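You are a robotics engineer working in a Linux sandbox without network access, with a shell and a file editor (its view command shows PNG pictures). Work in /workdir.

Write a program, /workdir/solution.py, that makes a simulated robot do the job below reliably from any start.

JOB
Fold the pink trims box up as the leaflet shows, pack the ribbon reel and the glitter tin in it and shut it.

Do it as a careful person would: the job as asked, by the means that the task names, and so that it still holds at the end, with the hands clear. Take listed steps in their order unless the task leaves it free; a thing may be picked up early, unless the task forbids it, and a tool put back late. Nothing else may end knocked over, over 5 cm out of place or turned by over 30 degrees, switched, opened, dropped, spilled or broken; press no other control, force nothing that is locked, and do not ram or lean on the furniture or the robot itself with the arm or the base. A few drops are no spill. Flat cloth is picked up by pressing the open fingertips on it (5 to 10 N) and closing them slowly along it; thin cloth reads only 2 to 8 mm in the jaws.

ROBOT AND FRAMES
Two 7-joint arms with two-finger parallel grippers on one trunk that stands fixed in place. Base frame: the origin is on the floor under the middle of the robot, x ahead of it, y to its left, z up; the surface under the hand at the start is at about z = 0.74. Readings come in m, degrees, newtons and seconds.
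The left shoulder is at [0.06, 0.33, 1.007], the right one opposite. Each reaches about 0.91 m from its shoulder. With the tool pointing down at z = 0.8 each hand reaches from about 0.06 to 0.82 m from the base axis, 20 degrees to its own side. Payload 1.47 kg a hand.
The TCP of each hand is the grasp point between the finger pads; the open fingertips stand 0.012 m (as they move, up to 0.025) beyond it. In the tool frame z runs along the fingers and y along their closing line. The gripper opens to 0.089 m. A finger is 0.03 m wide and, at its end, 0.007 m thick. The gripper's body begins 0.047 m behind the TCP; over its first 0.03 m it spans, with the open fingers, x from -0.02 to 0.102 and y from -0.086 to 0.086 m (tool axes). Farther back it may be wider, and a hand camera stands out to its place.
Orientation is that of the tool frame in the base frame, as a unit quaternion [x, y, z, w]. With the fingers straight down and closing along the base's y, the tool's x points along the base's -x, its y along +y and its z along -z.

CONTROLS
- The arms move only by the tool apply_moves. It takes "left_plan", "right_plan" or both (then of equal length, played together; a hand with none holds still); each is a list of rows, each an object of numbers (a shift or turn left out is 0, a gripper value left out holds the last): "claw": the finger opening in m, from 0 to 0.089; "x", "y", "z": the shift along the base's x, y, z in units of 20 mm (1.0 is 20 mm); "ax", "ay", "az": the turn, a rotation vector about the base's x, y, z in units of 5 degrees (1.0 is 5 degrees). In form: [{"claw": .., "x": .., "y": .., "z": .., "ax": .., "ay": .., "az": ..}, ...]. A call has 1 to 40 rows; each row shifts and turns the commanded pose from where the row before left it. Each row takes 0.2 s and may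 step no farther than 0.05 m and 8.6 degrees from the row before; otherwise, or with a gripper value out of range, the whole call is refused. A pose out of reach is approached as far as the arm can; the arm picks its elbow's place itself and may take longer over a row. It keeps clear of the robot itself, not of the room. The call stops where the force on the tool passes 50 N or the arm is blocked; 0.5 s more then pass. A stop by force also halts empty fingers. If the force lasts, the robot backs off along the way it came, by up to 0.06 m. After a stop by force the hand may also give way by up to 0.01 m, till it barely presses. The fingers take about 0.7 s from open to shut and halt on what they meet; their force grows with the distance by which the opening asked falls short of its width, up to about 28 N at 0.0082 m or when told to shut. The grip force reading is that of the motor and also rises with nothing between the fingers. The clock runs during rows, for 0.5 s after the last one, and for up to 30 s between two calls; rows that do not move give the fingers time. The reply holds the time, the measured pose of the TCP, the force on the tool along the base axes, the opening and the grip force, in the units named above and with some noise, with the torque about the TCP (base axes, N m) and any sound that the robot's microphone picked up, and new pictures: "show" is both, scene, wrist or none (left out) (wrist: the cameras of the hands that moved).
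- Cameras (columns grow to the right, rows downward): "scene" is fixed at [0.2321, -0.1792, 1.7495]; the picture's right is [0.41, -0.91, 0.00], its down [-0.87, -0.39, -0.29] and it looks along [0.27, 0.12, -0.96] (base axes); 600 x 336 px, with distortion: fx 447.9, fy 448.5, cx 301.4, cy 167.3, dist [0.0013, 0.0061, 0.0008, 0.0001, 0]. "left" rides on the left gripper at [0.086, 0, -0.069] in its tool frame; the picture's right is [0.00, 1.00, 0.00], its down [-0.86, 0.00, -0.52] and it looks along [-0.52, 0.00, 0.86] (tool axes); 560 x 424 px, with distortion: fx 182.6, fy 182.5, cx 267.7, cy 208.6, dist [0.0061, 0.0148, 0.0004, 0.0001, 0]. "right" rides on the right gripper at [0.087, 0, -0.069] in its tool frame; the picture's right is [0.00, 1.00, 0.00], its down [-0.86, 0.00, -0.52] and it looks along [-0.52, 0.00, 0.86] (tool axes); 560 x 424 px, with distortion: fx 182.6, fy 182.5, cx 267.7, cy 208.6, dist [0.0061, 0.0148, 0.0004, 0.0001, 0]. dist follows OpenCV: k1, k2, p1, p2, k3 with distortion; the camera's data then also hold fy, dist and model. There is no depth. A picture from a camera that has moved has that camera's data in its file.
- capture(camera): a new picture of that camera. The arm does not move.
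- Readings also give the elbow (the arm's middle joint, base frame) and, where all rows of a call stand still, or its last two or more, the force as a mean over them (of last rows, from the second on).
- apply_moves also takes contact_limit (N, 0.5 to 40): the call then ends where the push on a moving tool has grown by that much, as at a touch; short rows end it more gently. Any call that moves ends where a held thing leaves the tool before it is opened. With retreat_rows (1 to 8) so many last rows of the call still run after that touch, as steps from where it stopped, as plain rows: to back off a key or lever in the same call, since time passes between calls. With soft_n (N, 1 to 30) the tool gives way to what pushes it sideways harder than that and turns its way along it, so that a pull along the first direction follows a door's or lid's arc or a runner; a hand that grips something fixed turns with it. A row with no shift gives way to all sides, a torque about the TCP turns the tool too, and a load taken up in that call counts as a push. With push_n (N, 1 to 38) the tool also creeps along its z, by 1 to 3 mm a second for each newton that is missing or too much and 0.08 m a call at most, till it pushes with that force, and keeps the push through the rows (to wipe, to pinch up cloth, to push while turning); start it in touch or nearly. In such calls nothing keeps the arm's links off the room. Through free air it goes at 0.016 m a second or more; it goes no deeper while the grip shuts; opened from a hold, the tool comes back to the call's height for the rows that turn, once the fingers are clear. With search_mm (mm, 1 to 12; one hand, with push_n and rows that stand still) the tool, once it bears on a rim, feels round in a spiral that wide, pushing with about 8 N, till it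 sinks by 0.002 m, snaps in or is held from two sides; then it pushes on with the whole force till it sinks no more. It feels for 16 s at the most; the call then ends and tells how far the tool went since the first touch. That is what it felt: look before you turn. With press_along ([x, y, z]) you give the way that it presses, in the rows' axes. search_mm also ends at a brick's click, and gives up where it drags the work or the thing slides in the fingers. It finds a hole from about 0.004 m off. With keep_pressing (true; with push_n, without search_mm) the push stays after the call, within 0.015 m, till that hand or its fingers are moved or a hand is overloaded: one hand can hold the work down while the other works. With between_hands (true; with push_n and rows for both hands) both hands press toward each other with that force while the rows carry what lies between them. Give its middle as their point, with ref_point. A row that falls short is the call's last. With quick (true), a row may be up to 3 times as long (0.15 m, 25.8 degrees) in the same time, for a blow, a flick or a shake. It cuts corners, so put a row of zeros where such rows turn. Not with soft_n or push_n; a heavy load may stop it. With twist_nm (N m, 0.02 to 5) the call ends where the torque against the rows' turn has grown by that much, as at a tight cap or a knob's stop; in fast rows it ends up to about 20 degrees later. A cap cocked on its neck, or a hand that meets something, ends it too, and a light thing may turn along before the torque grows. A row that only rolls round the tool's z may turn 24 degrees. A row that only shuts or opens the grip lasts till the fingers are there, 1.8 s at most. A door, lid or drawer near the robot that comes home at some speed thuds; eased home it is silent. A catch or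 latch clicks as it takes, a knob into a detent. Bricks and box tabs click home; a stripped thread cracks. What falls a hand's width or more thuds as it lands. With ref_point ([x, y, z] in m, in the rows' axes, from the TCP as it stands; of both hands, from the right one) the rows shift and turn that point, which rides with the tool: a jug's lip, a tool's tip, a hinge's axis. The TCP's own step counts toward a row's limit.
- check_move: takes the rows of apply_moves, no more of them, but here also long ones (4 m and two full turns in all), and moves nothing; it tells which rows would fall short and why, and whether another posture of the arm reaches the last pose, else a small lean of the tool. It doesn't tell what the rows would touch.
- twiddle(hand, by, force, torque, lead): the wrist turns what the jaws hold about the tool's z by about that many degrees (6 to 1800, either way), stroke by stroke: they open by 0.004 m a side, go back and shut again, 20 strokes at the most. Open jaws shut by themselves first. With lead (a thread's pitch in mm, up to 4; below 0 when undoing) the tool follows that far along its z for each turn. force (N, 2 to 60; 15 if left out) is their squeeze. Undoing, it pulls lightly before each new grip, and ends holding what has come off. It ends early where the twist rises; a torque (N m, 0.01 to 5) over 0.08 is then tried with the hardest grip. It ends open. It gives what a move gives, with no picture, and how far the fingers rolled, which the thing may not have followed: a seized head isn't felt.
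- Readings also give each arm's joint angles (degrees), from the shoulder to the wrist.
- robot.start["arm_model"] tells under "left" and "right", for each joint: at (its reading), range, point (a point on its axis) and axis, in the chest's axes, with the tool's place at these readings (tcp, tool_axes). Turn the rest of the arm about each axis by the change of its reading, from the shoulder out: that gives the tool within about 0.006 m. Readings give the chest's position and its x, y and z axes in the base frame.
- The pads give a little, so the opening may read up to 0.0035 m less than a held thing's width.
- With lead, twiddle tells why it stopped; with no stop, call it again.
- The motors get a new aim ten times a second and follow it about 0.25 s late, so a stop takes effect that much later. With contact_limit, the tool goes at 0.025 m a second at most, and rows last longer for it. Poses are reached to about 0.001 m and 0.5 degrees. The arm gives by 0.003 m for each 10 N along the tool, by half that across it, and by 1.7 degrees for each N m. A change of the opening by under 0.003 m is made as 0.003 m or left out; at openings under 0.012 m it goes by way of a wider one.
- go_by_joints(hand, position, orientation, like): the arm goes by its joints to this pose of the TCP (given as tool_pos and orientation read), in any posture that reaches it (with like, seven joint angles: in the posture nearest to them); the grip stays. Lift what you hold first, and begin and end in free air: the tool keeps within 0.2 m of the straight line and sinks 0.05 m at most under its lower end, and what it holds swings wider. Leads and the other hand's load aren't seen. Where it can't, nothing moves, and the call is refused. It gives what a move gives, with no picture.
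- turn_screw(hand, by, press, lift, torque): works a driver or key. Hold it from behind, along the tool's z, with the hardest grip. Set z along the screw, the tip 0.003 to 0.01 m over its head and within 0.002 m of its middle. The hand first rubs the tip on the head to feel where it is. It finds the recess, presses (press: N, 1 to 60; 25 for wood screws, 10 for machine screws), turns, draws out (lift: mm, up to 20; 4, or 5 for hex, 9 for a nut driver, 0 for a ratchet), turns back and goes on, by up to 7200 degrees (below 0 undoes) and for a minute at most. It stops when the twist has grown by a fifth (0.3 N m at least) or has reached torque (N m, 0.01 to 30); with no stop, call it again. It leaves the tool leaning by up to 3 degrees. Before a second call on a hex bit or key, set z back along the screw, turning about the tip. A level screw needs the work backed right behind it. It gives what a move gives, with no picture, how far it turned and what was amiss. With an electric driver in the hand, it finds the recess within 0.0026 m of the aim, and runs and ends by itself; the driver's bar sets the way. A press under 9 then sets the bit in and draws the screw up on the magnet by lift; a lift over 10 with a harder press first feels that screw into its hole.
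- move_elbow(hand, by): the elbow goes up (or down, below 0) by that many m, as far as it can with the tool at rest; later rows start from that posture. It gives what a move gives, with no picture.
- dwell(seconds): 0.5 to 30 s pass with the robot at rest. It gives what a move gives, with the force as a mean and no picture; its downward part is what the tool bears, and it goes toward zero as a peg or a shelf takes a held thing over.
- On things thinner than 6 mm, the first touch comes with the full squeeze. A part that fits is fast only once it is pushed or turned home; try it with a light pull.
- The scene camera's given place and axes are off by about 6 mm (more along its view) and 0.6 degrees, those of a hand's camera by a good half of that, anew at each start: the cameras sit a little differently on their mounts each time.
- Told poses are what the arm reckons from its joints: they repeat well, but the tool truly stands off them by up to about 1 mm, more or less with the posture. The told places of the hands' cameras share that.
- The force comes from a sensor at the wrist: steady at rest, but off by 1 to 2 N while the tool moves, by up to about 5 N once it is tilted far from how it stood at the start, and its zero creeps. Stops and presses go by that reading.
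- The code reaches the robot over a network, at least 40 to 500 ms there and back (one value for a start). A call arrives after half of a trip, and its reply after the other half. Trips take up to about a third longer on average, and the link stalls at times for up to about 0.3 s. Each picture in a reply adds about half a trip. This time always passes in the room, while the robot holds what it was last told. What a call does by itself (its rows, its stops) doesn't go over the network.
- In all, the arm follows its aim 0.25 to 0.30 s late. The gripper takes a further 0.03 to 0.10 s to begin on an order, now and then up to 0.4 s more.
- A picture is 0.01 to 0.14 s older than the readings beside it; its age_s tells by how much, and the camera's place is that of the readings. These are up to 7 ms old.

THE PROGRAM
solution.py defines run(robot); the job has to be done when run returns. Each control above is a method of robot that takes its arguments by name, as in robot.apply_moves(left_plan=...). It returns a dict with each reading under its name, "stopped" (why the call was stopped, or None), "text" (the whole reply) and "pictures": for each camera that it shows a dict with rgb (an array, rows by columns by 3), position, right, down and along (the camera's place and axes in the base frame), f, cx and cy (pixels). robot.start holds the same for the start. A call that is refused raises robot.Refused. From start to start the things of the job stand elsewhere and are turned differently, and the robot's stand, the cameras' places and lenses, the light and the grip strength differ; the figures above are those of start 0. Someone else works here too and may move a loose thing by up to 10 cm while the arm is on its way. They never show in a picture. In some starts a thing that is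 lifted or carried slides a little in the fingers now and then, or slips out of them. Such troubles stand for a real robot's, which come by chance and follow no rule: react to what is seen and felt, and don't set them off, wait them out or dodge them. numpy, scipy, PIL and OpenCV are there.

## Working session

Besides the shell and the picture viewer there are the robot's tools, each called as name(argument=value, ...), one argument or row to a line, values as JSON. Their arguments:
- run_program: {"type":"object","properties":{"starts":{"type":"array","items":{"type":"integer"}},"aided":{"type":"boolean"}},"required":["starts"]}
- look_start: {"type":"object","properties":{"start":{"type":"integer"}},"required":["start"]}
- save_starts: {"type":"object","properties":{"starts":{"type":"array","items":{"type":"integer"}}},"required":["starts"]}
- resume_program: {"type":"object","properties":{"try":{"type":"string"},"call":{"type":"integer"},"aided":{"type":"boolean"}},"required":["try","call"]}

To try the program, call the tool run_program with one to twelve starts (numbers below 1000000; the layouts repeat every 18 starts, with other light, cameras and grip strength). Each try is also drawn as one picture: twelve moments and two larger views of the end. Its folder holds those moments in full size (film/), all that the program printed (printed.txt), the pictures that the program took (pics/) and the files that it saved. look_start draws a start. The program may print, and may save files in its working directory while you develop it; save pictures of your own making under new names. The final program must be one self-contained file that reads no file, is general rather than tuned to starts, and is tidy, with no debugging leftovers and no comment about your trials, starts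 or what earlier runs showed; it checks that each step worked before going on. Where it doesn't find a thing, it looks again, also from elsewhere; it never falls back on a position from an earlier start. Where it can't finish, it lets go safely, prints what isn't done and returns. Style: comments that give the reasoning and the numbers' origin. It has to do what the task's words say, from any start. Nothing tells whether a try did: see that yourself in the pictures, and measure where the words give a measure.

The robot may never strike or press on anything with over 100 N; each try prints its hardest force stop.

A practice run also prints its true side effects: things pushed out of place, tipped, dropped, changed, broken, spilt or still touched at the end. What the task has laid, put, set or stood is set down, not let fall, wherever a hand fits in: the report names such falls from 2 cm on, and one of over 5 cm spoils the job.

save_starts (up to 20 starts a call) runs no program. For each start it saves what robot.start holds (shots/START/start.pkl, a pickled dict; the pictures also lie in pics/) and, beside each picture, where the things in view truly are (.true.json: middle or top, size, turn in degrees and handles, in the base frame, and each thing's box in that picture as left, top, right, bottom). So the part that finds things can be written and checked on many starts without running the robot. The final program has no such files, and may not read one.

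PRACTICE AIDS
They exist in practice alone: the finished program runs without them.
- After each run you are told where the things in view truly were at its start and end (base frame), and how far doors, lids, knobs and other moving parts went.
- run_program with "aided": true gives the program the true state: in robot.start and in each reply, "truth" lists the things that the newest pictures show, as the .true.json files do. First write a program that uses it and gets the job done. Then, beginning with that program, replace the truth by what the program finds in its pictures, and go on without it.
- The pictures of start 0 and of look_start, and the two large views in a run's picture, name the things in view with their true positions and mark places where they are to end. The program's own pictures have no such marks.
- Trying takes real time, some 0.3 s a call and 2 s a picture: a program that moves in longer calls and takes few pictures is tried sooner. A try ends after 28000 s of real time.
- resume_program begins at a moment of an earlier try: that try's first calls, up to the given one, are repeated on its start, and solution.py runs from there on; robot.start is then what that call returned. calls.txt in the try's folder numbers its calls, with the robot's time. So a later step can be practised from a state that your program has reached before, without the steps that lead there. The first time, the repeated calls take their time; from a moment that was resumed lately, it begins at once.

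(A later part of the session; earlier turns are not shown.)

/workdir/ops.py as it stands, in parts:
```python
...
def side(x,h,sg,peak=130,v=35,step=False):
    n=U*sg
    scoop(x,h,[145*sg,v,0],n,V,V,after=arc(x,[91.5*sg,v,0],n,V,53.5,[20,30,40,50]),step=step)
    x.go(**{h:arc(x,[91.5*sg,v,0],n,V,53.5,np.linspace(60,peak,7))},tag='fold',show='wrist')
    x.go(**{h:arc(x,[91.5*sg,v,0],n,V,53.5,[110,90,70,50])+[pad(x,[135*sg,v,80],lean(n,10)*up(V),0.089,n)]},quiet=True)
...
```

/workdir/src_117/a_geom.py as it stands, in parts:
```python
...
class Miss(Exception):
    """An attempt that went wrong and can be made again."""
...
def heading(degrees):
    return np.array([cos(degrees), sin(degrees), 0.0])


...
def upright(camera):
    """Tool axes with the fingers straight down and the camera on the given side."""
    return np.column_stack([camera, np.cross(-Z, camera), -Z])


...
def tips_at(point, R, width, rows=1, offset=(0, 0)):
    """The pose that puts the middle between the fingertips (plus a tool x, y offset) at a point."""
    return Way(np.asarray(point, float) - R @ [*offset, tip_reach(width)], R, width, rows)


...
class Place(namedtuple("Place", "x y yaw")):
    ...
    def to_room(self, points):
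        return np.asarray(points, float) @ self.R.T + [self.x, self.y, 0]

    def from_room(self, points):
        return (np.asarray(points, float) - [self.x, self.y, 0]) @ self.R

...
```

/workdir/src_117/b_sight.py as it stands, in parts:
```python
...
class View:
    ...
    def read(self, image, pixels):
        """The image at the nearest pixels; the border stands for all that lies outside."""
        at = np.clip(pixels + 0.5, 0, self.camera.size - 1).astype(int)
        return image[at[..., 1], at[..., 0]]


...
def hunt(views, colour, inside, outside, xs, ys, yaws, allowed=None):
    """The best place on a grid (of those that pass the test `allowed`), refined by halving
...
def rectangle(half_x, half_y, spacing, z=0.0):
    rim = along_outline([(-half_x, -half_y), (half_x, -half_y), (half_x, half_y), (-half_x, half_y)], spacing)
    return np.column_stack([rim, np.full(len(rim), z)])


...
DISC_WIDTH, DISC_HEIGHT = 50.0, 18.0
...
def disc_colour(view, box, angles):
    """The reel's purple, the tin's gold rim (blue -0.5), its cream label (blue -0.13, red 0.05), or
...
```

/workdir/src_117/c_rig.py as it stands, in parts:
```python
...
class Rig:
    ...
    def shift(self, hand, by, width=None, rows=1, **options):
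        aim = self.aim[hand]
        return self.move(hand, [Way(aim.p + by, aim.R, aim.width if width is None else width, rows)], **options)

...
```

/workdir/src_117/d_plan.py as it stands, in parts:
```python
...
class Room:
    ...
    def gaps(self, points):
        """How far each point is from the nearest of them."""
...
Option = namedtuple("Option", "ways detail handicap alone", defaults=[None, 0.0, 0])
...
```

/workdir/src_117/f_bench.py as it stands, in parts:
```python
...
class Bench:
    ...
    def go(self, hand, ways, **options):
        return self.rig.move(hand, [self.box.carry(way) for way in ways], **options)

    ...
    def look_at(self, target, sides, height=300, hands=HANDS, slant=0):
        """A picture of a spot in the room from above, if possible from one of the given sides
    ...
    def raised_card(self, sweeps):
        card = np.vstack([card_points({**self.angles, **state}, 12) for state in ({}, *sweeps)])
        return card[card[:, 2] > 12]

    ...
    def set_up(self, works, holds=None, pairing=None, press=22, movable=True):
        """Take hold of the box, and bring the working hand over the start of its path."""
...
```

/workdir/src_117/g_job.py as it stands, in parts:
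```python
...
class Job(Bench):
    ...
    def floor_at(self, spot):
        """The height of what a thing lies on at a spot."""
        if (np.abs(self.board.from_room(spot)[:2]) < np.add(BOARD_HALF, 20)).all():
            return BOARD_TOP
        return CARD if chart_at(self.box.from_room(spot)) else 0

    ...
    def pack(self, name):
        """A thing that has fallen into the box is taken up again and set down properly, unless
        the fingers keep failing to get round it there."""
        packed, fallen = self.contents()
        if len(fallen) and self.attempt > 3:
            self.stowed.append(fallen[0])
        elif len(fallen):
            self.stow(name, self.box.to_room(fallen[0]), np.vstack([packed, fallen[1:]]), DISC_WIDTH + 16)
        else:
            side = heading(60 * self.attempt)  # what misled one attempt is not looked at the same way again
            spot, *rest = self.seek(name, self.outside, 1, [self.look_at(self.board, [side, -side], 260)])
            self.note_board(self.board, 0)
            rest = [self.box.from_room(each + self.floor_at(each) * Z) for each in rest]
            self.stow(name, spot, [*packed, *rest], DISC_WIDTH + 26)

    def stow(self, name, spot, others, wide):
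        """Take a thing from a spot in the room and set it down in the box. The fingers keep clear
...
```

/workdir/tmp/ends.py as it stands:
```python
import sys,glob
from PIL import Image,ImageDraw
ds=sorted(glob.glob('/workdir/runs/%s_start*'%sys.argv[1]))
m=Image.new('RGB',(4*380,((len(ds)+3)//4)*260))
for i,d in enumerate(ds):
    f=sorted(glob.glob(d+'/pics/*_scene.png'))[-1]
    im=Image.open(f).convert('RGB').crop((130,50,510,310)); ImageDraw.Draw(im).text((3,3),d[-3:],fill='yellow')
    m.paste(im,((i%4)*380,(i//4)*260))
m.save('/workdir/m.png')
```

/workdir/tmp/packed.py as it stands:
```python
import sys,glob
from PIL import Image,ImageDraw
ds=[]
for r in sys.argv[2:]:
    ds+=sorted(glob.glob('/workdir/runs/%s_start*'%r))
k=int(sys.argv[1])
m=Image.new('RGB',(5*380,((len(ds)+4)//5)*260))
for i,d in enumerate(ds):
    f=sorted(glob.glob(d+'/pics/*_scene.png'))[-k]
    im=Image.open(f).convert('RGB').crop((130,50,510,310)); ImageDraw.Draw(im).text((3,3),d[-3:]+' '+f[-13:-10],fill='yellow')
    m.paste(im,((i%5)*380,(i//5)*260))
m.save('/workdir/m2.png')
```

```bash
cd /workdir; python tmp/ends.py 119; python tmp/packed.py 3 119; python - <<'E'
import cv2,glob,numpy as np,os
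d='runs/119_start571/pics/'
ns=sorted(os.path.basename(f)[:-4] for f in glob.glob(d+'*.png'))
ns=ns[-30:-10]
print(ns)
ims=[]
for n in ns:
    im=cv2.resize(cv2.imread(d+n+'.png'),(400,300)); cv2.putText(im,n,(3,14),0,0.5,(0,255,255),1); ims.append(im)
while len(ims)%5: ims.append(np.zeros_like(ims[0]))
cv2.imwrite('m3.png',np.vstack([np.hstack(ims[i:i+5]) for i in range(0,len(ims),5)]))
E
tail -90 runs/119_start571/calls.txt | cut -c1-170
```

```text
['377_scene', '380_left', '384_left', '391_right', '406_scene', '409_left', '412_left', '416_left', '423_scene', '425_right', '428_right', '432_right', '439_scene', '442_left', '445_left', '449_left', '451_scene', '454_left', '457_left', '461_left']
371 863.3 s capture
372 865.6 s go_by_joints
373 866.9 s apply_moves
374 870.0 s go_by_joints
375 870.2 s capture
376 872.5 s apply_moves
377 875.4 s apply_moves
378 876.8 s apply_moves
379 879.2 s apply_moves
380 880.4 s apply_moves
381 882.7 s go_by_joints
382 883.0 s capture
383 885.9 s go_by_joints
384 886.1 s capture
385 889.6 s go_by_joints
386 893.2 s go_by_joints
387 893.5 s capture
388 897.5 s go_by_joints
389 898.7 s apply_moves
390 902.2 s go_by_joints
391 902.5 s capture
392 904.0 s apply_moves
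393 906.9 s apply_moves
394 908.4 s apply_moves
395 909.8 s apply_moves
396 911.2 s apply_moves
397 914.2 s go_by_joints
398 914.4 s capture
399 916.1 s apply_moves
400 919.5 s go_by_joints
401 919.8 s capture
402 923.2 s go_by_joints
403 925.4 s go_by_joints
404 925.7 s capture
405 929.0 s go_by_joints
406 930.2 s apply_moves
407 934.2 s go_by_joints
408 934.5 s capture
409 938.4 s go_by_joints
410 938.6 s capture
411 940.1 s apply_moves
412 942.8 s go_by_joints
413 943.1 s capture
414 946.6 s go_by_joints
415 949.6 s go_by_joints
416 949.9 s capture
417 952.4 s go_by_joints
418 954.4 s apply_moves
419 956.9 s go_by_joints
420 957.2 s capture
421 958.6 s apply_moves
422 961.6 s apply_moves
423 963.0 s apply_moves
424 964.4 s apply_moves
425 965.8 s apply_moves
426 968.3 s go_by_joints
427 968.6 s capture
428 970.0 s apply_moves
429 973.4 s go_by_joints
430 973.6 s capture
431 977.8 s go_by_joints
432 981.1 s go_by_joints
433 981.4 s capture
434 985.2 s go_by_joints
435 986.4 s apply_moves
436 990.1 s go_by_joints
437 990.4 s capture
438 993.7 s go_by_joints
439 994.0 s capture
440 995.5 s apply_moves
441 998.8 s go_by_joints
442 999.1 s capture
443 1003.1 s go_by_joints
444 1006.4 s go_by_joints
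445 1006.6 s capture
446 1010.4 s go_by_joints
447 1011.6 s apply_moves
448 1015.0 s go_by_joints
449 1015.2 s capture
450 1016.8 s apply_moves
451 1020.5 s apply_moves
452 1021.9 s apply_moves
453 1023.4 s apply_moves
454 1024.8 s apply_moves
455 1028.1 s go_by_joints
456 1028.4 s capture
457 1029.9 s apply_moves
458 1032.6 s go_by_joints
459 1032.9 s capture
460 1036.3 s go_by_joints
```

View /workdir/m3.png

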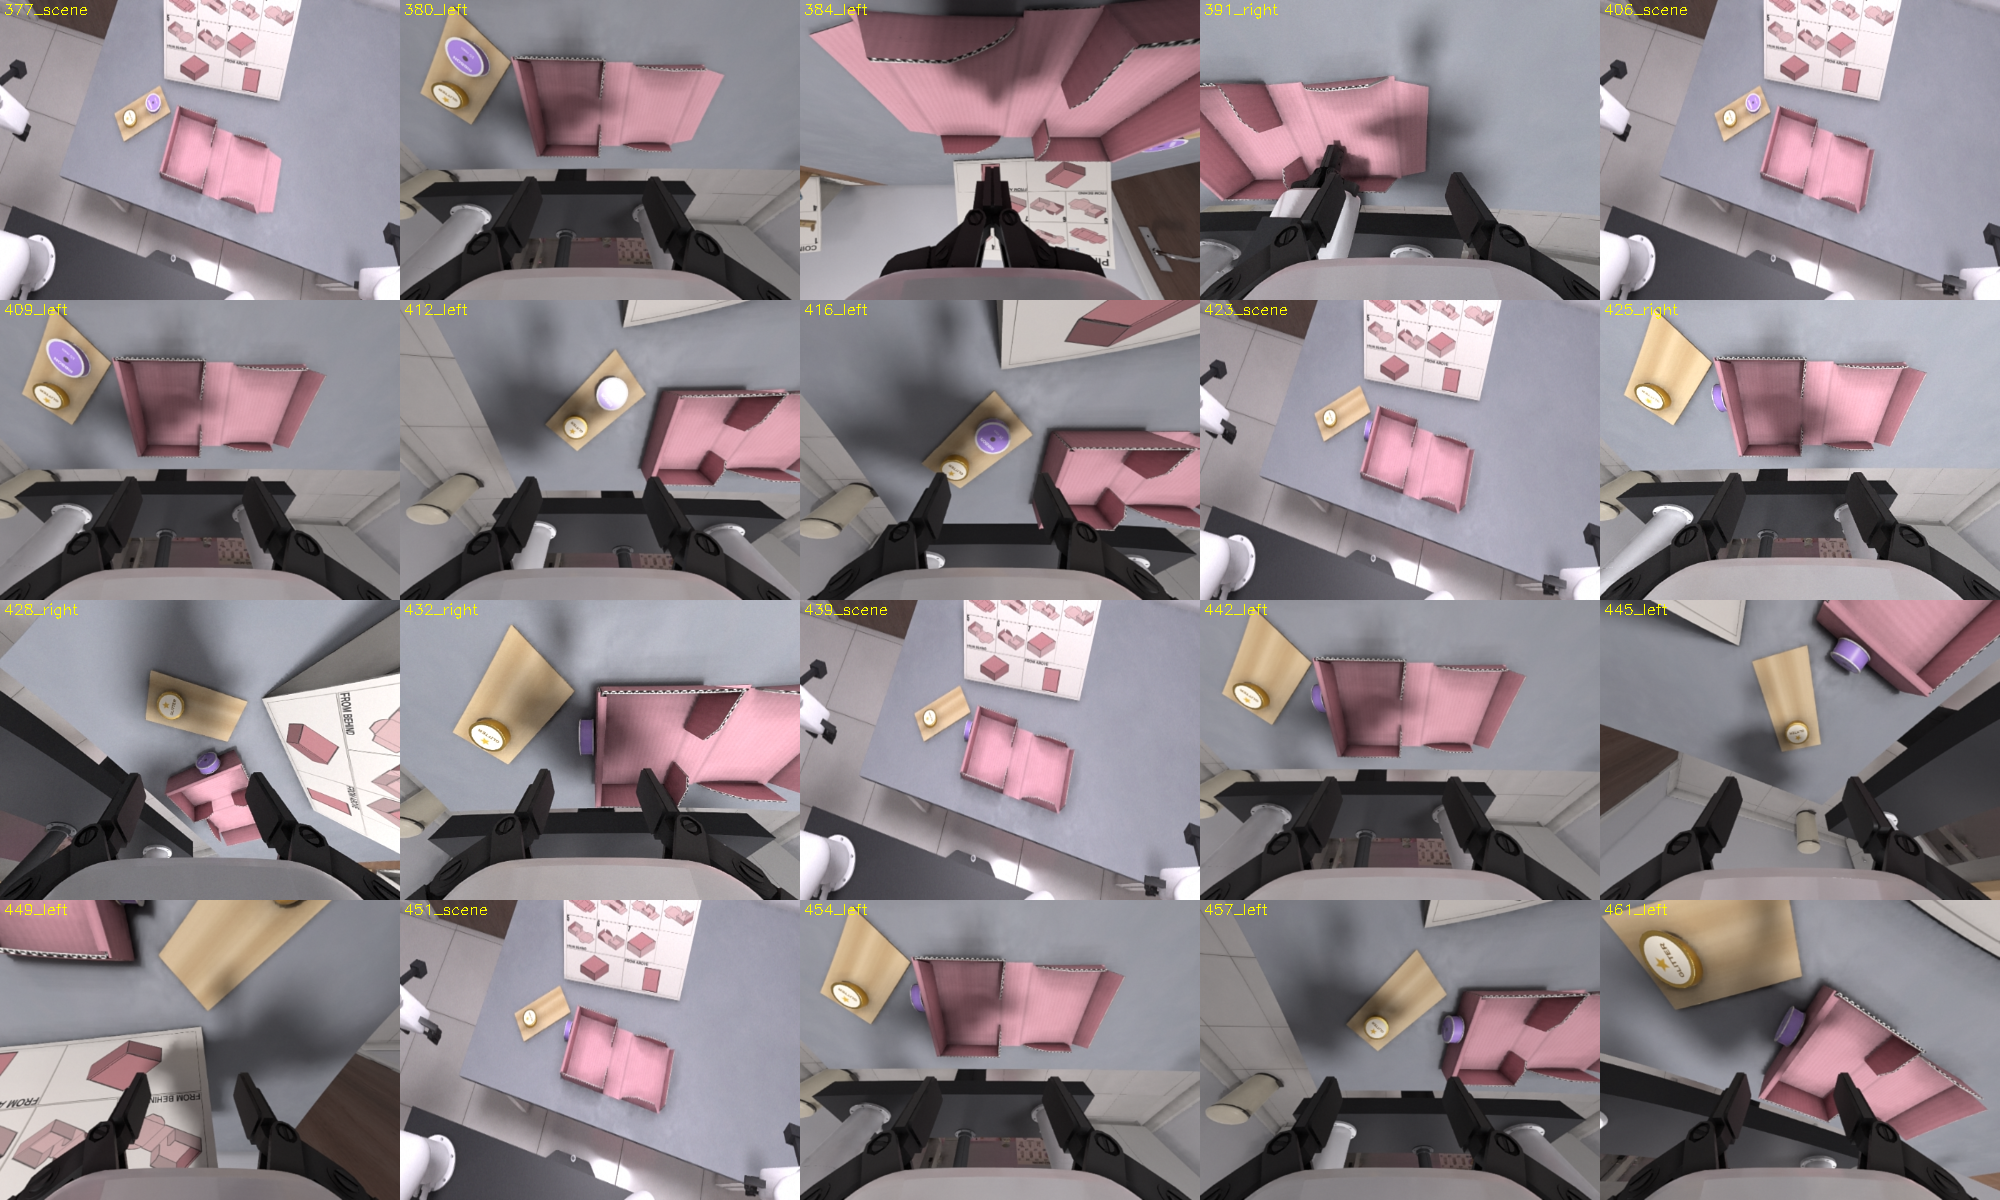

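View /workdir/m.png

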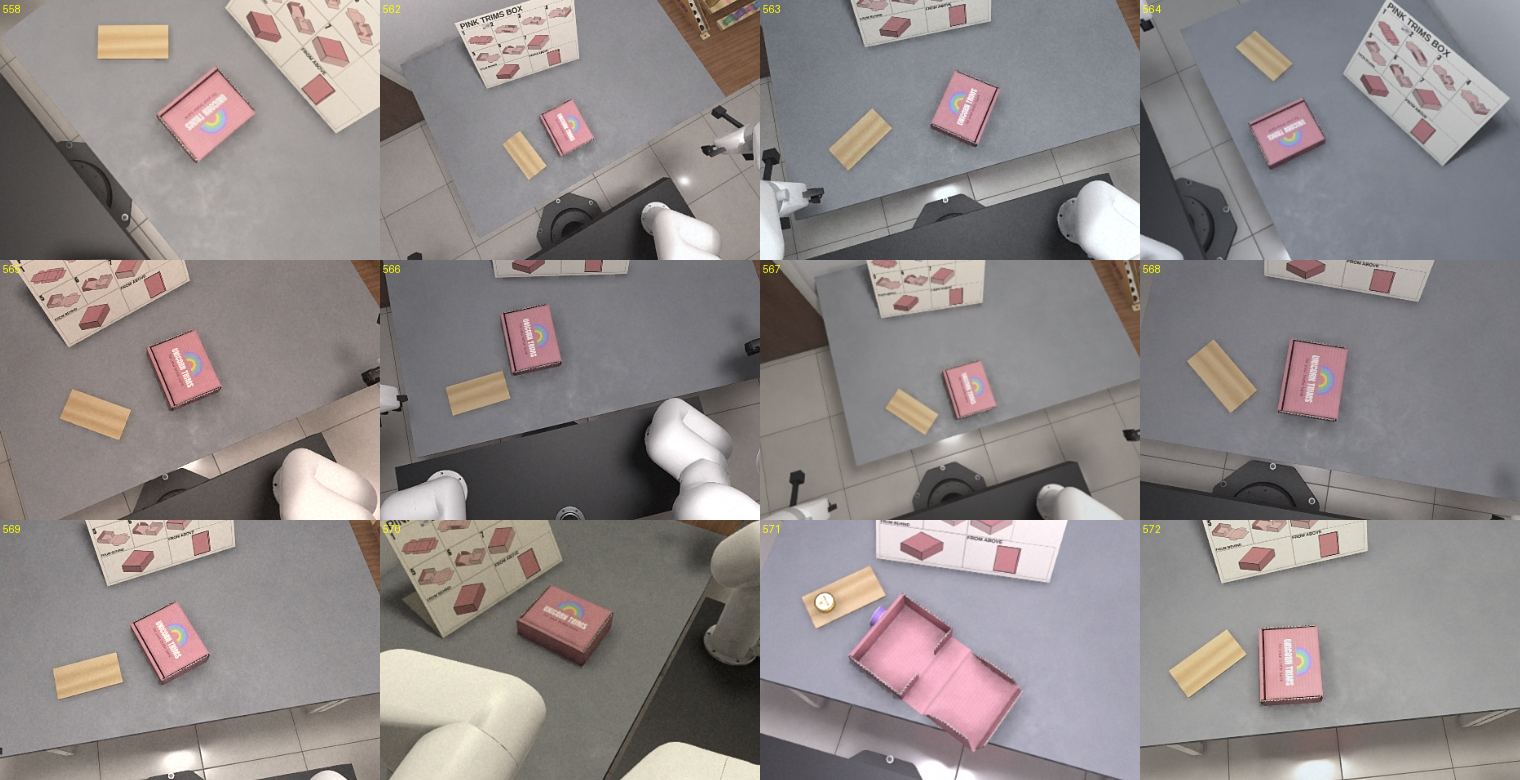

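View /workdir/m2.png

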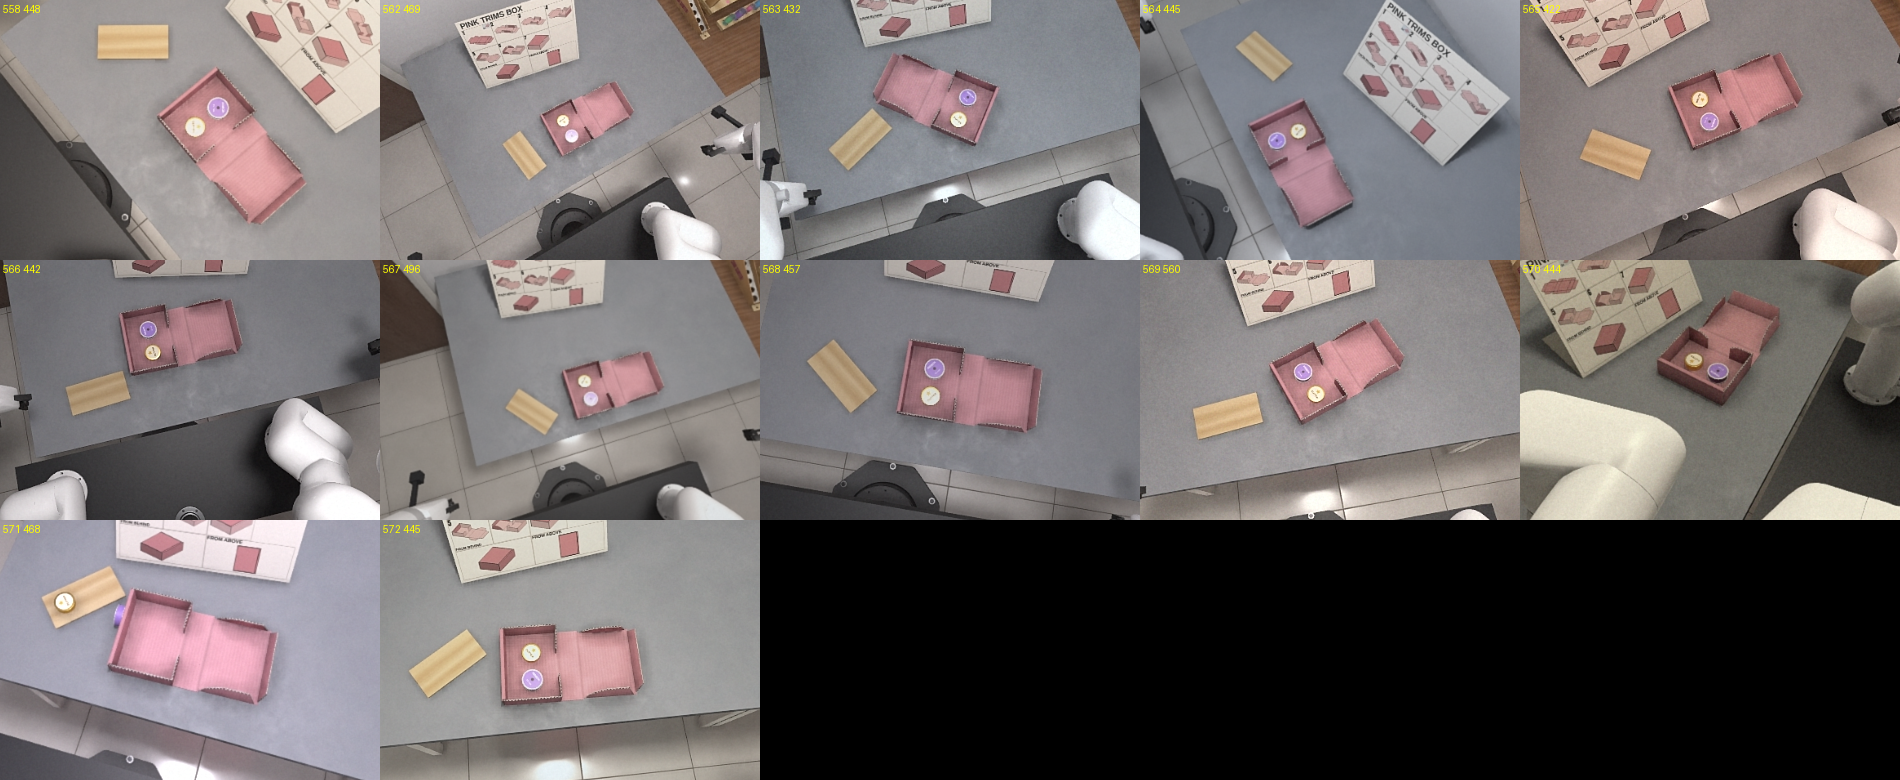

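```bash
cd /workdir; grep -n "def view_way" -A12 src/*.py; grep -n "def tips_at" -A10 src/*.py; grep -n "def upright" -A5 src/*.py;  grep -n "    def shift" -A14 src/c_rig.py; grep -n "def raised_card" -A8 src/f_bench.py; grep -n "    def plan" -A22 src/f_bench.py; grep -n "    def set_up" -A30 src/f_bench.py; grep -n "^class Place" -A25 src/a_geom.py; grep -n "def make" -A30 src/devlog.py; grep -n "class Dev" -A22 src/devlog.py; ls tmp/*.py | head -60; cat tmp/build.py | head -30
```

```text
src/e_moves.py:205:def view_way(target, side, tilt, height):
src/e_moves.py-206-    """A hand's camera above a target, to the given side of it. The fingers hide what lies more
src/e_moves.py-207-    than 40 degrees ahead of straight down and the picture ends 18 degrees behind, so the target
src/e_moves.py-208-    is put 15 degrees ahead."""
src/e_moves.py-209-    R = lean(side, tilt) @ upright(side)
src/e_moves.py-210-    eye = target + height * Z + side * height * np.tan(np.radians(15 + tilt))
src/e_moves.py-211-    return Way(eye - R @ CAMERA_MOUNT, R, OPEN)
src/a_geom.py:80:def tips_at(point, R, width, rows=1, offset=(0, 0)):
src/a_geom.py-81-    """The pose that puts the middle between the fingertips (plus a tool x, y offset) at a point."""
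src/a_geom.py-82-    return Way(np.asarray(point, float) - R @ [*offset, tip_reach(width)], R, width, rows)
src/a_geom.py-83-
src/a_geom.py-84-
src/a_geom.py-85-def pad_at(point, R, width, side, rows=1, corner=np.zeros(3)):
src/a_geom.py-86-    """The pose that puts the end of the pad of the finger on `side` at a point: the middle
src/a_geom.py-87-    of that 30 mm edge, or its corner in the direction `corner`."""
src/a_geom.py-88-    offset = 15 * np.sign(R[:, 0] @ corner), width / 2 * np.sign(R[:, 1] @ side)
src/a_geom.py-89-    return tips_at(point, R, width, rows, offset)
src/a_geom.py-90-
src/a_geom.py:66:def upright(camera):
src/a_geom.py-67-    """Tool axes with the fingers straight down and the camera on the given side."""
src/a_geom.py-68-    return np.column_stack([camera, np.cross(-Z, camera), -Z])
src/a_geom.py-69-
src/a_geom.py-70-
src/a_geom.py-71-def tip_reach(width):
94:    def shift(self, hand, by, width=None, rows=1, **options):
95-        aim = self.aim[hand]
96-        return self.move(hand, [Way(aim.p + by, aim.R, aim.width if width is None else width, rows)], **options)
97-
98-    def strive(self, hand, by):
99-        """Shift a hand as far as its arm reaches. Tells whether that was all the way."""
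100-        try:
101-            self.shift(hand, by)
102-        except Miss:
103-            if self.reading["stopped"]:
104-                raise
105-            return False
106-        return True
107-
108-    def jump(self, hand, way, joints):
167:    def raised_card(self, sweeps):
168-        card = np.vstack([card_points({**self.angles, **state}, 12) for state in ({}, *sweeps)])
169-        return card[card[:, 2] > 12]
170-
171-    def presses(self, points, sweeps):
172-        """Ways of pressing on one of the points, clear of the card in the states `sweeps`."""
173-        poses, top = list(pressing_poses(np.array(points, float))), self.top()
174-        room = gaps(hand_balls(*zip(*(way[:3] for way, _, _ in poses))), HAND_RADII, self.raised_card(sweeps))
175-        return [Option([self.hover(way, top), way], Hold(point, 0), 0.12 * tilt + max(0, 20 - 2 * gap))
217:    def plan(self, works, holds=None, pairing=None, movable=True):
218-        """Choose how to do a thing; if it is hard to reach, slide the box to a better place first.
219-        Later attempts add chance to the handicaps, so that they try other ways."""
220-        def shaken(options):
221-            return [option._replace(handicap=option.handicap + self.dice.uniform(0, 8 * self.attempt))
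222-                    for option in options]
223-
224-        top = self.top()
225-        works = shaken([option._replace(ways=[self.hover(option.ways[0], top), *option.ways]) for option in works])
226-        holds = holds and shaken(holds)
227-        plan = self.planner.choose(self.box, works, holds, pairing)
228-        if movable and plan.spare < EASY and self.raised_sides():
229-            best, way_there = plan.spare + 8, None
230-            for route in self.routes():
231-                spare = self.planner.choose(route[-1], works, holds, pairing).spare
232-                SAY('  place', np.array(route[-1]), 'spare %.0f, here %.0f' % (spare, plan.spare))  #DEV
233-                if spare > best:
234-                    best, way_there = spare, route
235-                if best > EASY + 8:
236-                    break
237-            if way_there:
238-                self.drag(way_there)
239-                plan = self.planner.choose(self.box, works, holds, pairing)
243:    def set_up(self, works, holds=None, pairing=None, press=22, movable=True):
244-        """Take hold of the box, and bring the working hand over the start of its path."""
245-        work, hold, _ = self.plan(works, holds, pairing, movable)
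246-        self.planner.withdraw(self.top())
247-        if hold:
248-            self.planner.enter(self.box, hold)
249-            self.glance(hold.hand)
250-            if hold.option.detail.side:
251-                self.pinch(hold.hand, hold.option.detail.side, *hold.option.ways[1:])
252-            else:
253-                self.press(hold.hand, hold.option.ways[1], press)
254-        self.planner.enter(self.box, work)
255-        # A press shifts the box by up to 6 mm. A pinch does not; but once the walls are locked,
256-        # the close picture of the lid is the better one.
257-        refine = hold and (not hold.option.detail.side or is_rolled(self.angles))
258-        self.glance(work.hand, 0 if refine else 9)
259-        self.go(work.hand, work.option.ways[:1])
260-        return work.hand, work.option.detail
261-
262-    # -- moving the box
263-
264-    def raised_sides(self):
265-        return [side for side in (1, -1) if self.angle(named(side) + " side") > 55]
266-
267-    def clearances(self, places):
268-        """For rows of x, y and yaw: the gap between the card and the other things."""
269-        x, y, yaw = np.transpose(places)[:, :, None]
270-        u, v, z = card_points(self.angles, 30).T
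271-        spots = np.dstack([x + cos(yaw) * u - sin(yaw) * v, y + sin(yaw) * u + cos(yaw) * v, z + 0 * x])
272-        return self.room.gaps(spots).min(1)
273-
96:class Place(namedtuple("Place", "x y yaw")):
97-    """Where a thing lies on the table."""
98-
99-    @property
100-    def R(self):
101-        c, s = cos(self.yaw), sin(self.yaw)
102-        return np.array([[c, -s, 0], [s, c, 0], [0, 0, 1]])
103-
104-    def to_room(self, points):
105-        return np.asarray(points, float) @ self.R.T + [self.x, self.y, 0]
106-
107-    def from_room(self, points):
108-        return (np.asarray(points, float) - [self.x, self.y, 0]) @ self.R
109-
110-    def carry(self, way):
111-        return way._replace(p=self.to_room(way.p), R=self.R @ way.R)
112-
113-
114-# ---------------------------------------------------------------------------------------
115-# The blank, as measured on its pictures. The card is 3 mm thick and folds about its middle.
116-
117-CARD = 3.0
118-SIDE_HINGE, SIDE_EDGE = 91.5, 145.0
119-EAR_HINGE = 68.0
120-WALL_HINGE, WALL_HEIGHT = 71.5, 53.3
121-FRONT_EDGE = 183.0
93:def make(Job,robot):
94-    import glob
95-    if isinstance(Dev.resume,str):
96-        fs=[f for f in glob.glob('/workdir/runs/%s*/state/*.pkl'%Dev.resume) for r in [pickle.load(open(f,'rb'))['reading']] if abs(r['time']-robot.start['time'])<40 and np.abs(np.subtract(r['right_joint angles']+r['left_joint angles'],robot.start['right_joint angles']+robot.start['left_joint angles'])).max()<1]
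97-        f=min(fs,key=lambda f:abs(pickle.load(open(f,'rb'))['reading']['time']-robot.start['time'])); Dev.resume=f.split('/')[3],int(f[-7:-4])
98-    run,call=Dev.resume or (None,0)
99-    st=pickle.load(open(glob.glob('/workdir/runs/%s/state/%03d.pkl'%(run,call))[0],'rb')) if run else None
100-    Dev.n=call; job=Dev.job=Job(Spy(robot,st))
101-    if st:
102-        vars(job).update(st['job']); vars(job.room).update(st['room']); job.planner.out=st['out']; job.rig.aim=st['aim']; job.rig.clicks=st['clicks']; Dev.cams=st['cams']; Dev.step=st['step'].replace('crease the inner wall','roll the inner wall over')
103-    if Dev.foreign is not None:
104-        rig=job.rig; rig.reading=robot.start; rig.aim={h:rig.pose(h) for h in HANDS}; job.planner.out=list(HANDS); job.views=[]
105-        job.outcomes=Dev.foreign; job.survey()
106-    return job
107-Dev.foreign=Dev.offset2=None
tmp/armov.py
tmp/brd.py
tmp/brd2.py
tmp/build.py
tmp/built.py
tmp/built_075.py
tmp/cent.py
tmp/cent2.py
tmp/col.py
tmp/dat.py
tmp/driver.py
tmp/ends.py
tmp/faults.py
tmp/final.py
tmp/final_094.py
tmp/final_102.py
tmp/final_113.py
tmp/final_114.py
tmp/final_117.py
tmp/g1.py
tmp/g2.py
tmp/g3.py
tmp/gl.py
tmp/items.py
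tmp/j1.py
tmp/lock.py
tmp/lock2.py
tmp/lock3.py
tmp/meet.py
tmp/moved.py
tmp/o524.py
tmp/o524b.py
tmp/o532.py
tmp/o532b.py
tmp/o532c.py
tmp/o534.py
tmp/o558.py
tmp/oall.py
tmp/ocmp.py
tmp/odisc.py
tmp/off.py
tmp/outer.py
tmp/ovar.py
tmp/oweak.py
tmp/packed.py
tmp/probe.py
tmp/probe2.py
tmp/probe3.py
tmp/probe4.py
tmp/probe5.py
tmp/probe6.py
tmp/r3.py
tmp/rec.py
tmp/rec2.py
tmp/rec3.py
tmp/rnd.py
tmp/rollmap.py
tmp/scan.py
tmp/scoops.py
tmp/seen.py
import re,sys
out=[]
for name in "a_geom b_arm b_sight c_rig d_plan e_moves f_bench g_job".split():
    lines=[]
    for line in open(f'/workdir/src/{name}.py').read().split('\n'):
        if line.strip()=='#DEV': break
        if re.match(r'from \w+ import \*',line) or line.rstrip().endswith('#DEV') or line.strip()=='FITLOG(locals())': continue
        lines.append(line.replace(', show="wrist"',''))
    out.append('\n'.join(lines).strip('\n'))
text='\n\n\n'.join(out)+'\n'
open(sys.argv[1] if len(sys.argv)>1 else '/workdir/tmp/built.py','w').write(text)
print(text.count('\n'),'lines')
```

save_starts(
  starts=[571],
)

```text
shots/571: start.pkl, pics/000_scene.true.json, pics/000_right.true.json, pics/000_left.true.json
```

```bash
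cd /workdir; python - <<'E'
p='src/b_sight.py'; s=open(p).read()
old='''

# ---------------------------------------------------------------------------------------
# Measuring the box: its model's outline'''
new='''

def find_standing(view, box, angles, spot, floor):
    """A disc near a spot that stands on its edge, with its x along the disc's axis. From above it
    is a bar; seen at 15 degrees, its faces widen that by 7 mm a side."""
    z, colour = floor + DISC_WIDTH / 2, disc_colour(view, box, angles)
    beside = np.array([*product((-19, 19), (-12, -4, 4, 12), [z]), *product((-5, 5), (-34, 34), [z])])
    near = np.arange(-48, 49, 6)
    return hunt([view], lambda _: colour, rectangle(5, 20, 5, z), beside,
                spot[0] + near, spot[1] + near, np.arange(0, 180, 15))
'''+old
assert old in s; s=s.replace(old,new); open(p,'w').write(s)
p='src/g_job.py'; s=open(p).read()
old='''        elif len(fallen):
            self.stow(name, self.box.to_room(fallen[0]), np.vstack([packed, fallen[1:]]), DISC_WIDTH + 16)
        else:
'''
new='''        elif len(fallen):
            spot = self.box.to_room(fallen[0])
            if not self.lay_flat(spot):
                self.stow(name, spot, np.vstack([packed, fallen[1:]]), DISC_WIDTH + 16)
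        else:
'''
assert old in s; s=s.replace(old,new)
old='''            self.stow(name, spot, [*packed, *rest], DISC_WIDTH + 26)
'''
new='''            if not self.lay_flat(spot):
                self.stow(name, spot, [*packed, *rest], DISC_WIDTH + 26)

    def lay_flat(self, spot):
        """A thing that slipped out of the fingers may stand on its edge, too tall for the box. Then
        the fingertips draw its top over, to the side with more room. Tells whether that was so."""
        if not self.attempt:
            return False
        floor = self.floor_at(spot)
        view = self.look_at(spot, [self.box.R @ U, self.box.R @ -U], 200)
        disc, score = find_standing(view, self.box, self.angles, spot, floor)
        if score < 0.75:
            return False
        foot, axis = self.box.from_room(disc.to_room(floor * Z)), heading(disc.yaw - self.box.yaw)
        card = self.raised_card([])
        out = max((axis, -axis), key=lambda way: gaps([[foot + 25 * (way + Z)]], 0, card)[0])
        top = foot + 4 * out + DISC_WIDTH * Z  # off its middle, for a wall may be right behind it
        works = [Option([tips_at(top + z * Z, upright(camera), 0) for z in (12, -8)], camera)
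                 for camera in (np.cross(Z, out), np.cross(out, Z))]
        hand, camera = self.set_up(works, movable=False)
        if not self.go(hand, [tips_at(top - 8 * Z, upright(camera), 0)], contact_limit=2):
            raise Miss("nothing stands where it was seen")
        self.rig.shift(hand, self.box.R @ (40 * out), rows=8)
        return True
'''
assert old in s; s=s.replace(old,new); open(p,'w').write(s)
E
grep -n "def gaps" -A10 src/*.py; sed -n 1,64p src/f_bench.py; grep -n "def __init__" -A16 src/c_rig.py src/d_plan.py | head -90; grep -n "def glance" -A18 src/f_bench.py;  sed -n 36,92p src/c_rig.py
```

```text
src/b_arm.py:101:def gaps(balls, radii, points, sizes=0):
src/b_arm.py-102-    """For each set of balls, the least gap to any of the given points (or balls of `sizes`)."""
src/b_arm.py-103-    points = np.reshape(points, (-1, 3))
src/b_arm.py-104-    flat, nearest = balls.reshape(-1, 3), []
src/b_arm.py-105-    for part in np.array_split(flat, len(flat) * len(points) // 200000 + 1):  # in parts, to save memory
src/b_arm.py-106-        squares = (part ** 2).sum(1)[:, None] + (points ** 2).sum(1) - 2 * part @ points.T
src/b_arm.py-107-        nearest.append((np.sqrt(np.maximum(squares, 0)) - sizes).min(1, initial=1000))
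src/b_arm.py-108-    return (np.concatenate(nearest).reshape(balls.shape[:2]) - radii).min(1)
--
src/d_plan.py:22:    def gaps(self, points):
src/d_plan.py-23-        """How far each point is from the nearest of them."""
src/d_plan.py-24-        gap = np.inf
src/d_plan.py-25-        for place, half, height in self.blocks.values():
src/d_plan.py-26-            beyond = np.abs(place.from_room(points)) - [*half, height]
src/d_plan.py-27-            gap = np.minimum(gap, np.linalg.norm(np.maximum(beyond, 0), axis=-1) + np.minimum(beyond.max(-1), 0))
src/d_plan.py-28-        if self.leaflet:
src/d_plan.py-29-            # The sheet leans back on a stand, so all behind it counts as solid.
src/d_plan.py-30-            local = self.leaflet.from_room(points)
src/d_plan.py-31-            before = local @ unit(np.cross(LEAFLET_RISE, V))
src/d_plan.py-32-            gap = np.minimum(gap, np.maximum.reduce(
from e_moves import *

# ---------------------------------------------------------------------------------------
# What all steps have in common: looking at the box, holding it, and moving it within reach.

ATTEMPTS = 6
DOWN = [0.0, 0.0, -1.0]
EASY = 18.0  # with less to spare than this, the box is first slid to a handier place
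# Where the hands look from when a thing is not in the pictures so far.
LOOKOUTS = [((430, -180), U), ((430, 150), U), ((620, -150), -U), ((600, 150), -U), ((380, -380), U)]

# Where the box is held, and which side is pinched there (0: it is pressed down instead).
Hold = namedtuple("Hold", "point side")


class Bench:
    def __init__(self, robot):
        self.rig, self.room = Rig(robot), Room()
        self.planner = Planner(self.rig, self.room)
        self.box = self.board = None
        self.angles = {}  # of the panels that are off the table
        self.outcomes = []  # how the last attempt may have left them, the hoped-for way first
        self.views = []  # from the last survey
        self.pinching = None  # the hand that has a side between its fingers, and that side
        self.carrying = None  # the hand that has the reel or the tin, and a pose over a place for it
        self.stowed = []  # where in the box things have been set down
        self.attempt = 0
        self.dice = np.random.default_rng(0)

    def angle(self, name):
        return self.angles.get(name, 0)

    def go(self, hand, ways, **options):
        return self.rig.move(hand, [self.box.carry(way) for way in ways], **options)

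    def top(self):
        """A height at which a hand passes over the card."""
        return 55 + max(25, *(card_points({**self.angles, **state}, 60)[:, 2].max() for state in ({}, *self.outcomes)))

    def hover(self, way, top=None):
        return raised(way, max(0, (top or self.top()) - underside(way)))

    def put_down(self):
        """Take what is carried to the place meant for it, and lower it until it touches."""
        hand, over = self.carrying
        pose = self.rig.pose(hand)
        if pose.width > DISC_WIDTH - 6:
            self.rig.move(hand, [raised(over, max(0, pose.p[2] - over.p[2])), over], holding=True)
            self.rig.shift(hand, (tip_reach(pose.width) - over.p[2]) * Z, contact_limit=3, holding=True)
            self.rig.shift(hand, 0, pose.width + 12)
        self.carrying = None

    def let_go(self):
        """Put down what is carried, free the card and send both hands away."""
        if self.carrying:
            self.put_down()
        if self.pinching:
            hand = self.pinching[0]
            self.planner.withdraw(self.top(), keep=hand)
            self.rig.shift(hand, 0, 46, rows=4)
            self.pinching = None
        self.planner.withdraw(self.top())

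    # -- looking
src/c_rig.py:13:    def __init__(self, robot):
src/c_rig.py-14-        self.robot = robot
src/c_rig.py-15-        self.reading = robot.start
src/c_rig.py-16-        self.arms = {hand: Arm(robot.start, hand) for hand in HANDS}
src/c_rig.py-17-        self.aim = {hand: self.pose(hand) for hand in HANDS}
src/c_rig.py-18-        self.cameras = {}
src/c_rig.py-19-        self.clicks = 0
src/c_rig.py-20-
src/c_rig.py-21-    def pose(self, hand):
src/c_rig.py-22-        p = np.array(self.reading[hand + "_tool_pos"]) * 1000 - TABLE * Z
src/c_rig.py-23-        R = Rotation.from_quat(self.reading[hand + "_orientation"]).as_matrix()
src/c_rig.py-24-        return Way(p, R, float(np.clip(self.reading[hand + "_width"] * 1000, 0, OPEN)))
src/c_rig.py-25-
src/c_rig.py-26-    def force(self, hand):
src/c_rig.py-27-        return np.array(self.reading[hand + "_wrist_force"])
src/c_rig.py-28-
src/c_rig.py-29-    def joints(self, hand):
--
src/d_plan.py:15:    def __init__(self):
src/d_plan.py-16-        self.leaflet = None
src/d_plan.py-17-        self.table_front = 0.0  # the table is known to reach so near to the robot
src/d_plan.py-18-        self.blocks = {"mast": (Place(-95, 0, 0), (35, 35), 1500),
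src/d_plan.py-19-                       "left pedestal": (Place(60, 330, 0), (60, 60), 250),
src/d_plan.py-20-                       "right pedestal": (Place(60, -330, 0), (60, 60), 250)}
src/d_plan.py-21-
src/d_plan.py-22-    def gaps(self, points):
src/d_plan.py-23-        """How far each point is from the nearest of them."""
src/d_plan.py-24-        gap = np.inf
src/d_plan.py-25-        for place, half, height in self.blocks.values():
src/d_plan.py-26-            beyond = np.abs(place.from_room(points)) - [*half, height]
src/d_plan.py-27-            gap = np.minimum(gap, np.linalg.norm(np.maximum(beyond, 0), axis=-1) + np.minimum(beyond.max(-1), 0))
src/d_plan.py-28-        if self.leaflet:
src/d_plan.py-29-            # The sheet leans back on a stand, so all behind it counts as solid.
src/d_plan.py-30-            local = self.leaflet.from_room(points)
src/d_plan.py-31-            before = local @ unit(np.cross(LEAFLET_RISE, V))
--
src/d_plan.py:45:    def __init__(self, rig, room):
src/d_plan.py-46-        self.rig, self.room = rig, room
src/d_plan.py-47-        self.out = list(HANDS)  # the hands that are away from their waiting places
src/d_plan.py-48-        self.latest = None  # the hand and swivel last brought out
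src/d_plan.py-49-        self.failed = []  # those with which the present step has gone wrong
src/d_plan.py-50-        self.parks = {}
src/d_plan.py-51-        for hand in HANDS:
src/d_plan.py-52-            way = tips_at(PARKS[hand], upright(U), OPEN)
src/d_plan.py-53-            self.parks[hand] = way, rig.arms[hand].solve(way.p, way.R, 0)[0][0]
src/d_plan.py-54-
src/d_plan.py-55-    def postures(self, hand, box, options, swivels):
src/d_plan.py-56-        """All options that a hand can follow with one of the swivels, coming from its waiting
src/d_plan.py-57-        place: their numbers, first joint angles, what they have to spare, handicaps and balls."""
src/d_plan.py-58-        arm = self.rig.arms[hand]
src/d_plan.py-59-        numbers = np.tile(np.arange(len(options)), len(swivels))
src/d_plan.py-60-        swivels = np.repeat(swivels, len(options))
src/d_plan.py-61-        p, R, width = (np.array([[way[i] for way in option.ways] for option in options])[numbers]
147:    def glance(self, hand, ignore=9):
148-        """From just above the work: is the box still there? One close picture may be off by up to
149-        8 mm where raised card fills it, so shifts below `ignore` are put down to the picture."""
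150-        angles = dict(self.angles)
151-        if self.pinching:
152-            angles[named(self.pinching[1]) + " side"] = 90
153-        views = [self.rig.view(hand)]
154-        box, fitted, share = max((fit_box(views, self.box, angles, reaches=reaches)
155-                                  for reaches in ((5, 3, 3), (12, 9, 6, 4, 3))), key=lambda fit: fit[2])
156-        SEEN(self, 'glance', box, fitted, share, views)  #DEV
157-        shift = np.subtract(box, self.box)
158-        size = np.linalg.norm(shift * [1, 1, 2])  # a degree is 2 mm at the rim
159-        if share < 0.55 or size > 15:
160-            raise Miss("the box is not where it was")
161-        if size > ignore:
162-            # As a rule such a picture is good to 2 mm and a survey to 1, so small shifts count for little.
163-            self.box = Place(*(self.box + shift * size ** 2 / (size ** 2 + 2.5 ** 2)))
164-
165-    # -- holding
    def view(self, name, picture=None):
        picture = picture or self.robot.capture(camera=name)["pictures"][name]
        if name not in self.cameras:
            self.cameras[name] = Camera(name, picture)
        balls = [np.column_stack([self.arms[hand].balls(self.joints(hand), self.pose(hand).width)[0], ARM_RADII])
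                 for hand in HANDS]
        return View(self.cameras[name], picture, np.vstack(balls))

    def rows(self, hand, ways, step, swing):
        """Rows through the poses, each with the number of the pose it leads to. The robot keeps
        two decimals, so the rows are rounded here and what is lost is carried on to the next."""
        p, R, width = self.aim[hand][:3]
        rows = []
        for number, way in enumerate(ways):
            p0, R0 = p, R
            spin = Rotation.from_matrix(way.R @ R0.T).as_rotvec(degrees=True)
            count = int(max(way.rows, np.ceil(np.linalg.norm(way.p - p0) / step),
                            np.ceil(np.linalg.norm(spin) / swing)))
            for part in np.arange(1, count + 1) / count:
                goal = Rotation.from_rotvec(spin * part, degrees=True) * Rotation.from_matrix(R0 @ R.T)
                shift = np.round((p0 + (way.p - p0) * part - p) / SHIFT_UNIT, 2)
                twist = np.round(goal.as_rotvec(degrees=True) / TURN_UNIT, 2)
                p = p + shift * SHIFT_UNIT
                R = Rotation.from_rotvec(twist * TURN_UNIT, degrees=True).as_matrix() @ R
                row = dict(zip(ROW_KEYS, map(float, [*shift, *twist])))
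                if abs(way.width - width) > 0.6:
                    row["claw"] = round(float(np.clip(way.width, 0, OPEN)) / 1000, 4)
                rows.append((row, number))
            width = way.width
        return rows, Way(p, R, width)

    def move(self, hand, ways, step=35, swing=8, holding=False, **options):
        """Take a hand through poses. Tells whether a touch that was asked for ended the move;
        any other stop is a Miss."""
        for _ in range(12):
            rows, end = self.rows(hand, ways, step, swing)
            for first in range(0, len(rows), 40):
                plan = [row for row, _ in rows[first:first + 40]]
                self.note(self.robot.apply_moves(**{hand + "_plan": plan}, **options))
                LOG(self, hand, end, options)  #DEV
                text = self.reading["text"]
                if self.reading["stopped"] or "out of reach" in text:
                    break
            else:
                # A hand that presses finds its own depth.
                self.aim[hand] = self.pose(hand)._replace(width=end.width) if "push_n" in options else end
                return False
            self.aim[hand] = self.pose(hand)
            if "as much as was asked" in text:
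                self.aim[hand] = self.aim[hand]._replace(width=end.width)
                return True
            # Card that pries at empty fingers passes for a held thing that is lost again.
            row = re.search(r"stopped in row (\d+)", text)
            if holding or "left the tool" not in text or not row:
                break
            ways = ways[rows[min(first + int(row[1]), len(rows)) - 1][1]:]
        raise Miss(f"the {hand} hand was stopped: {self.reading['stopped'] or 'out of reach'}")
```

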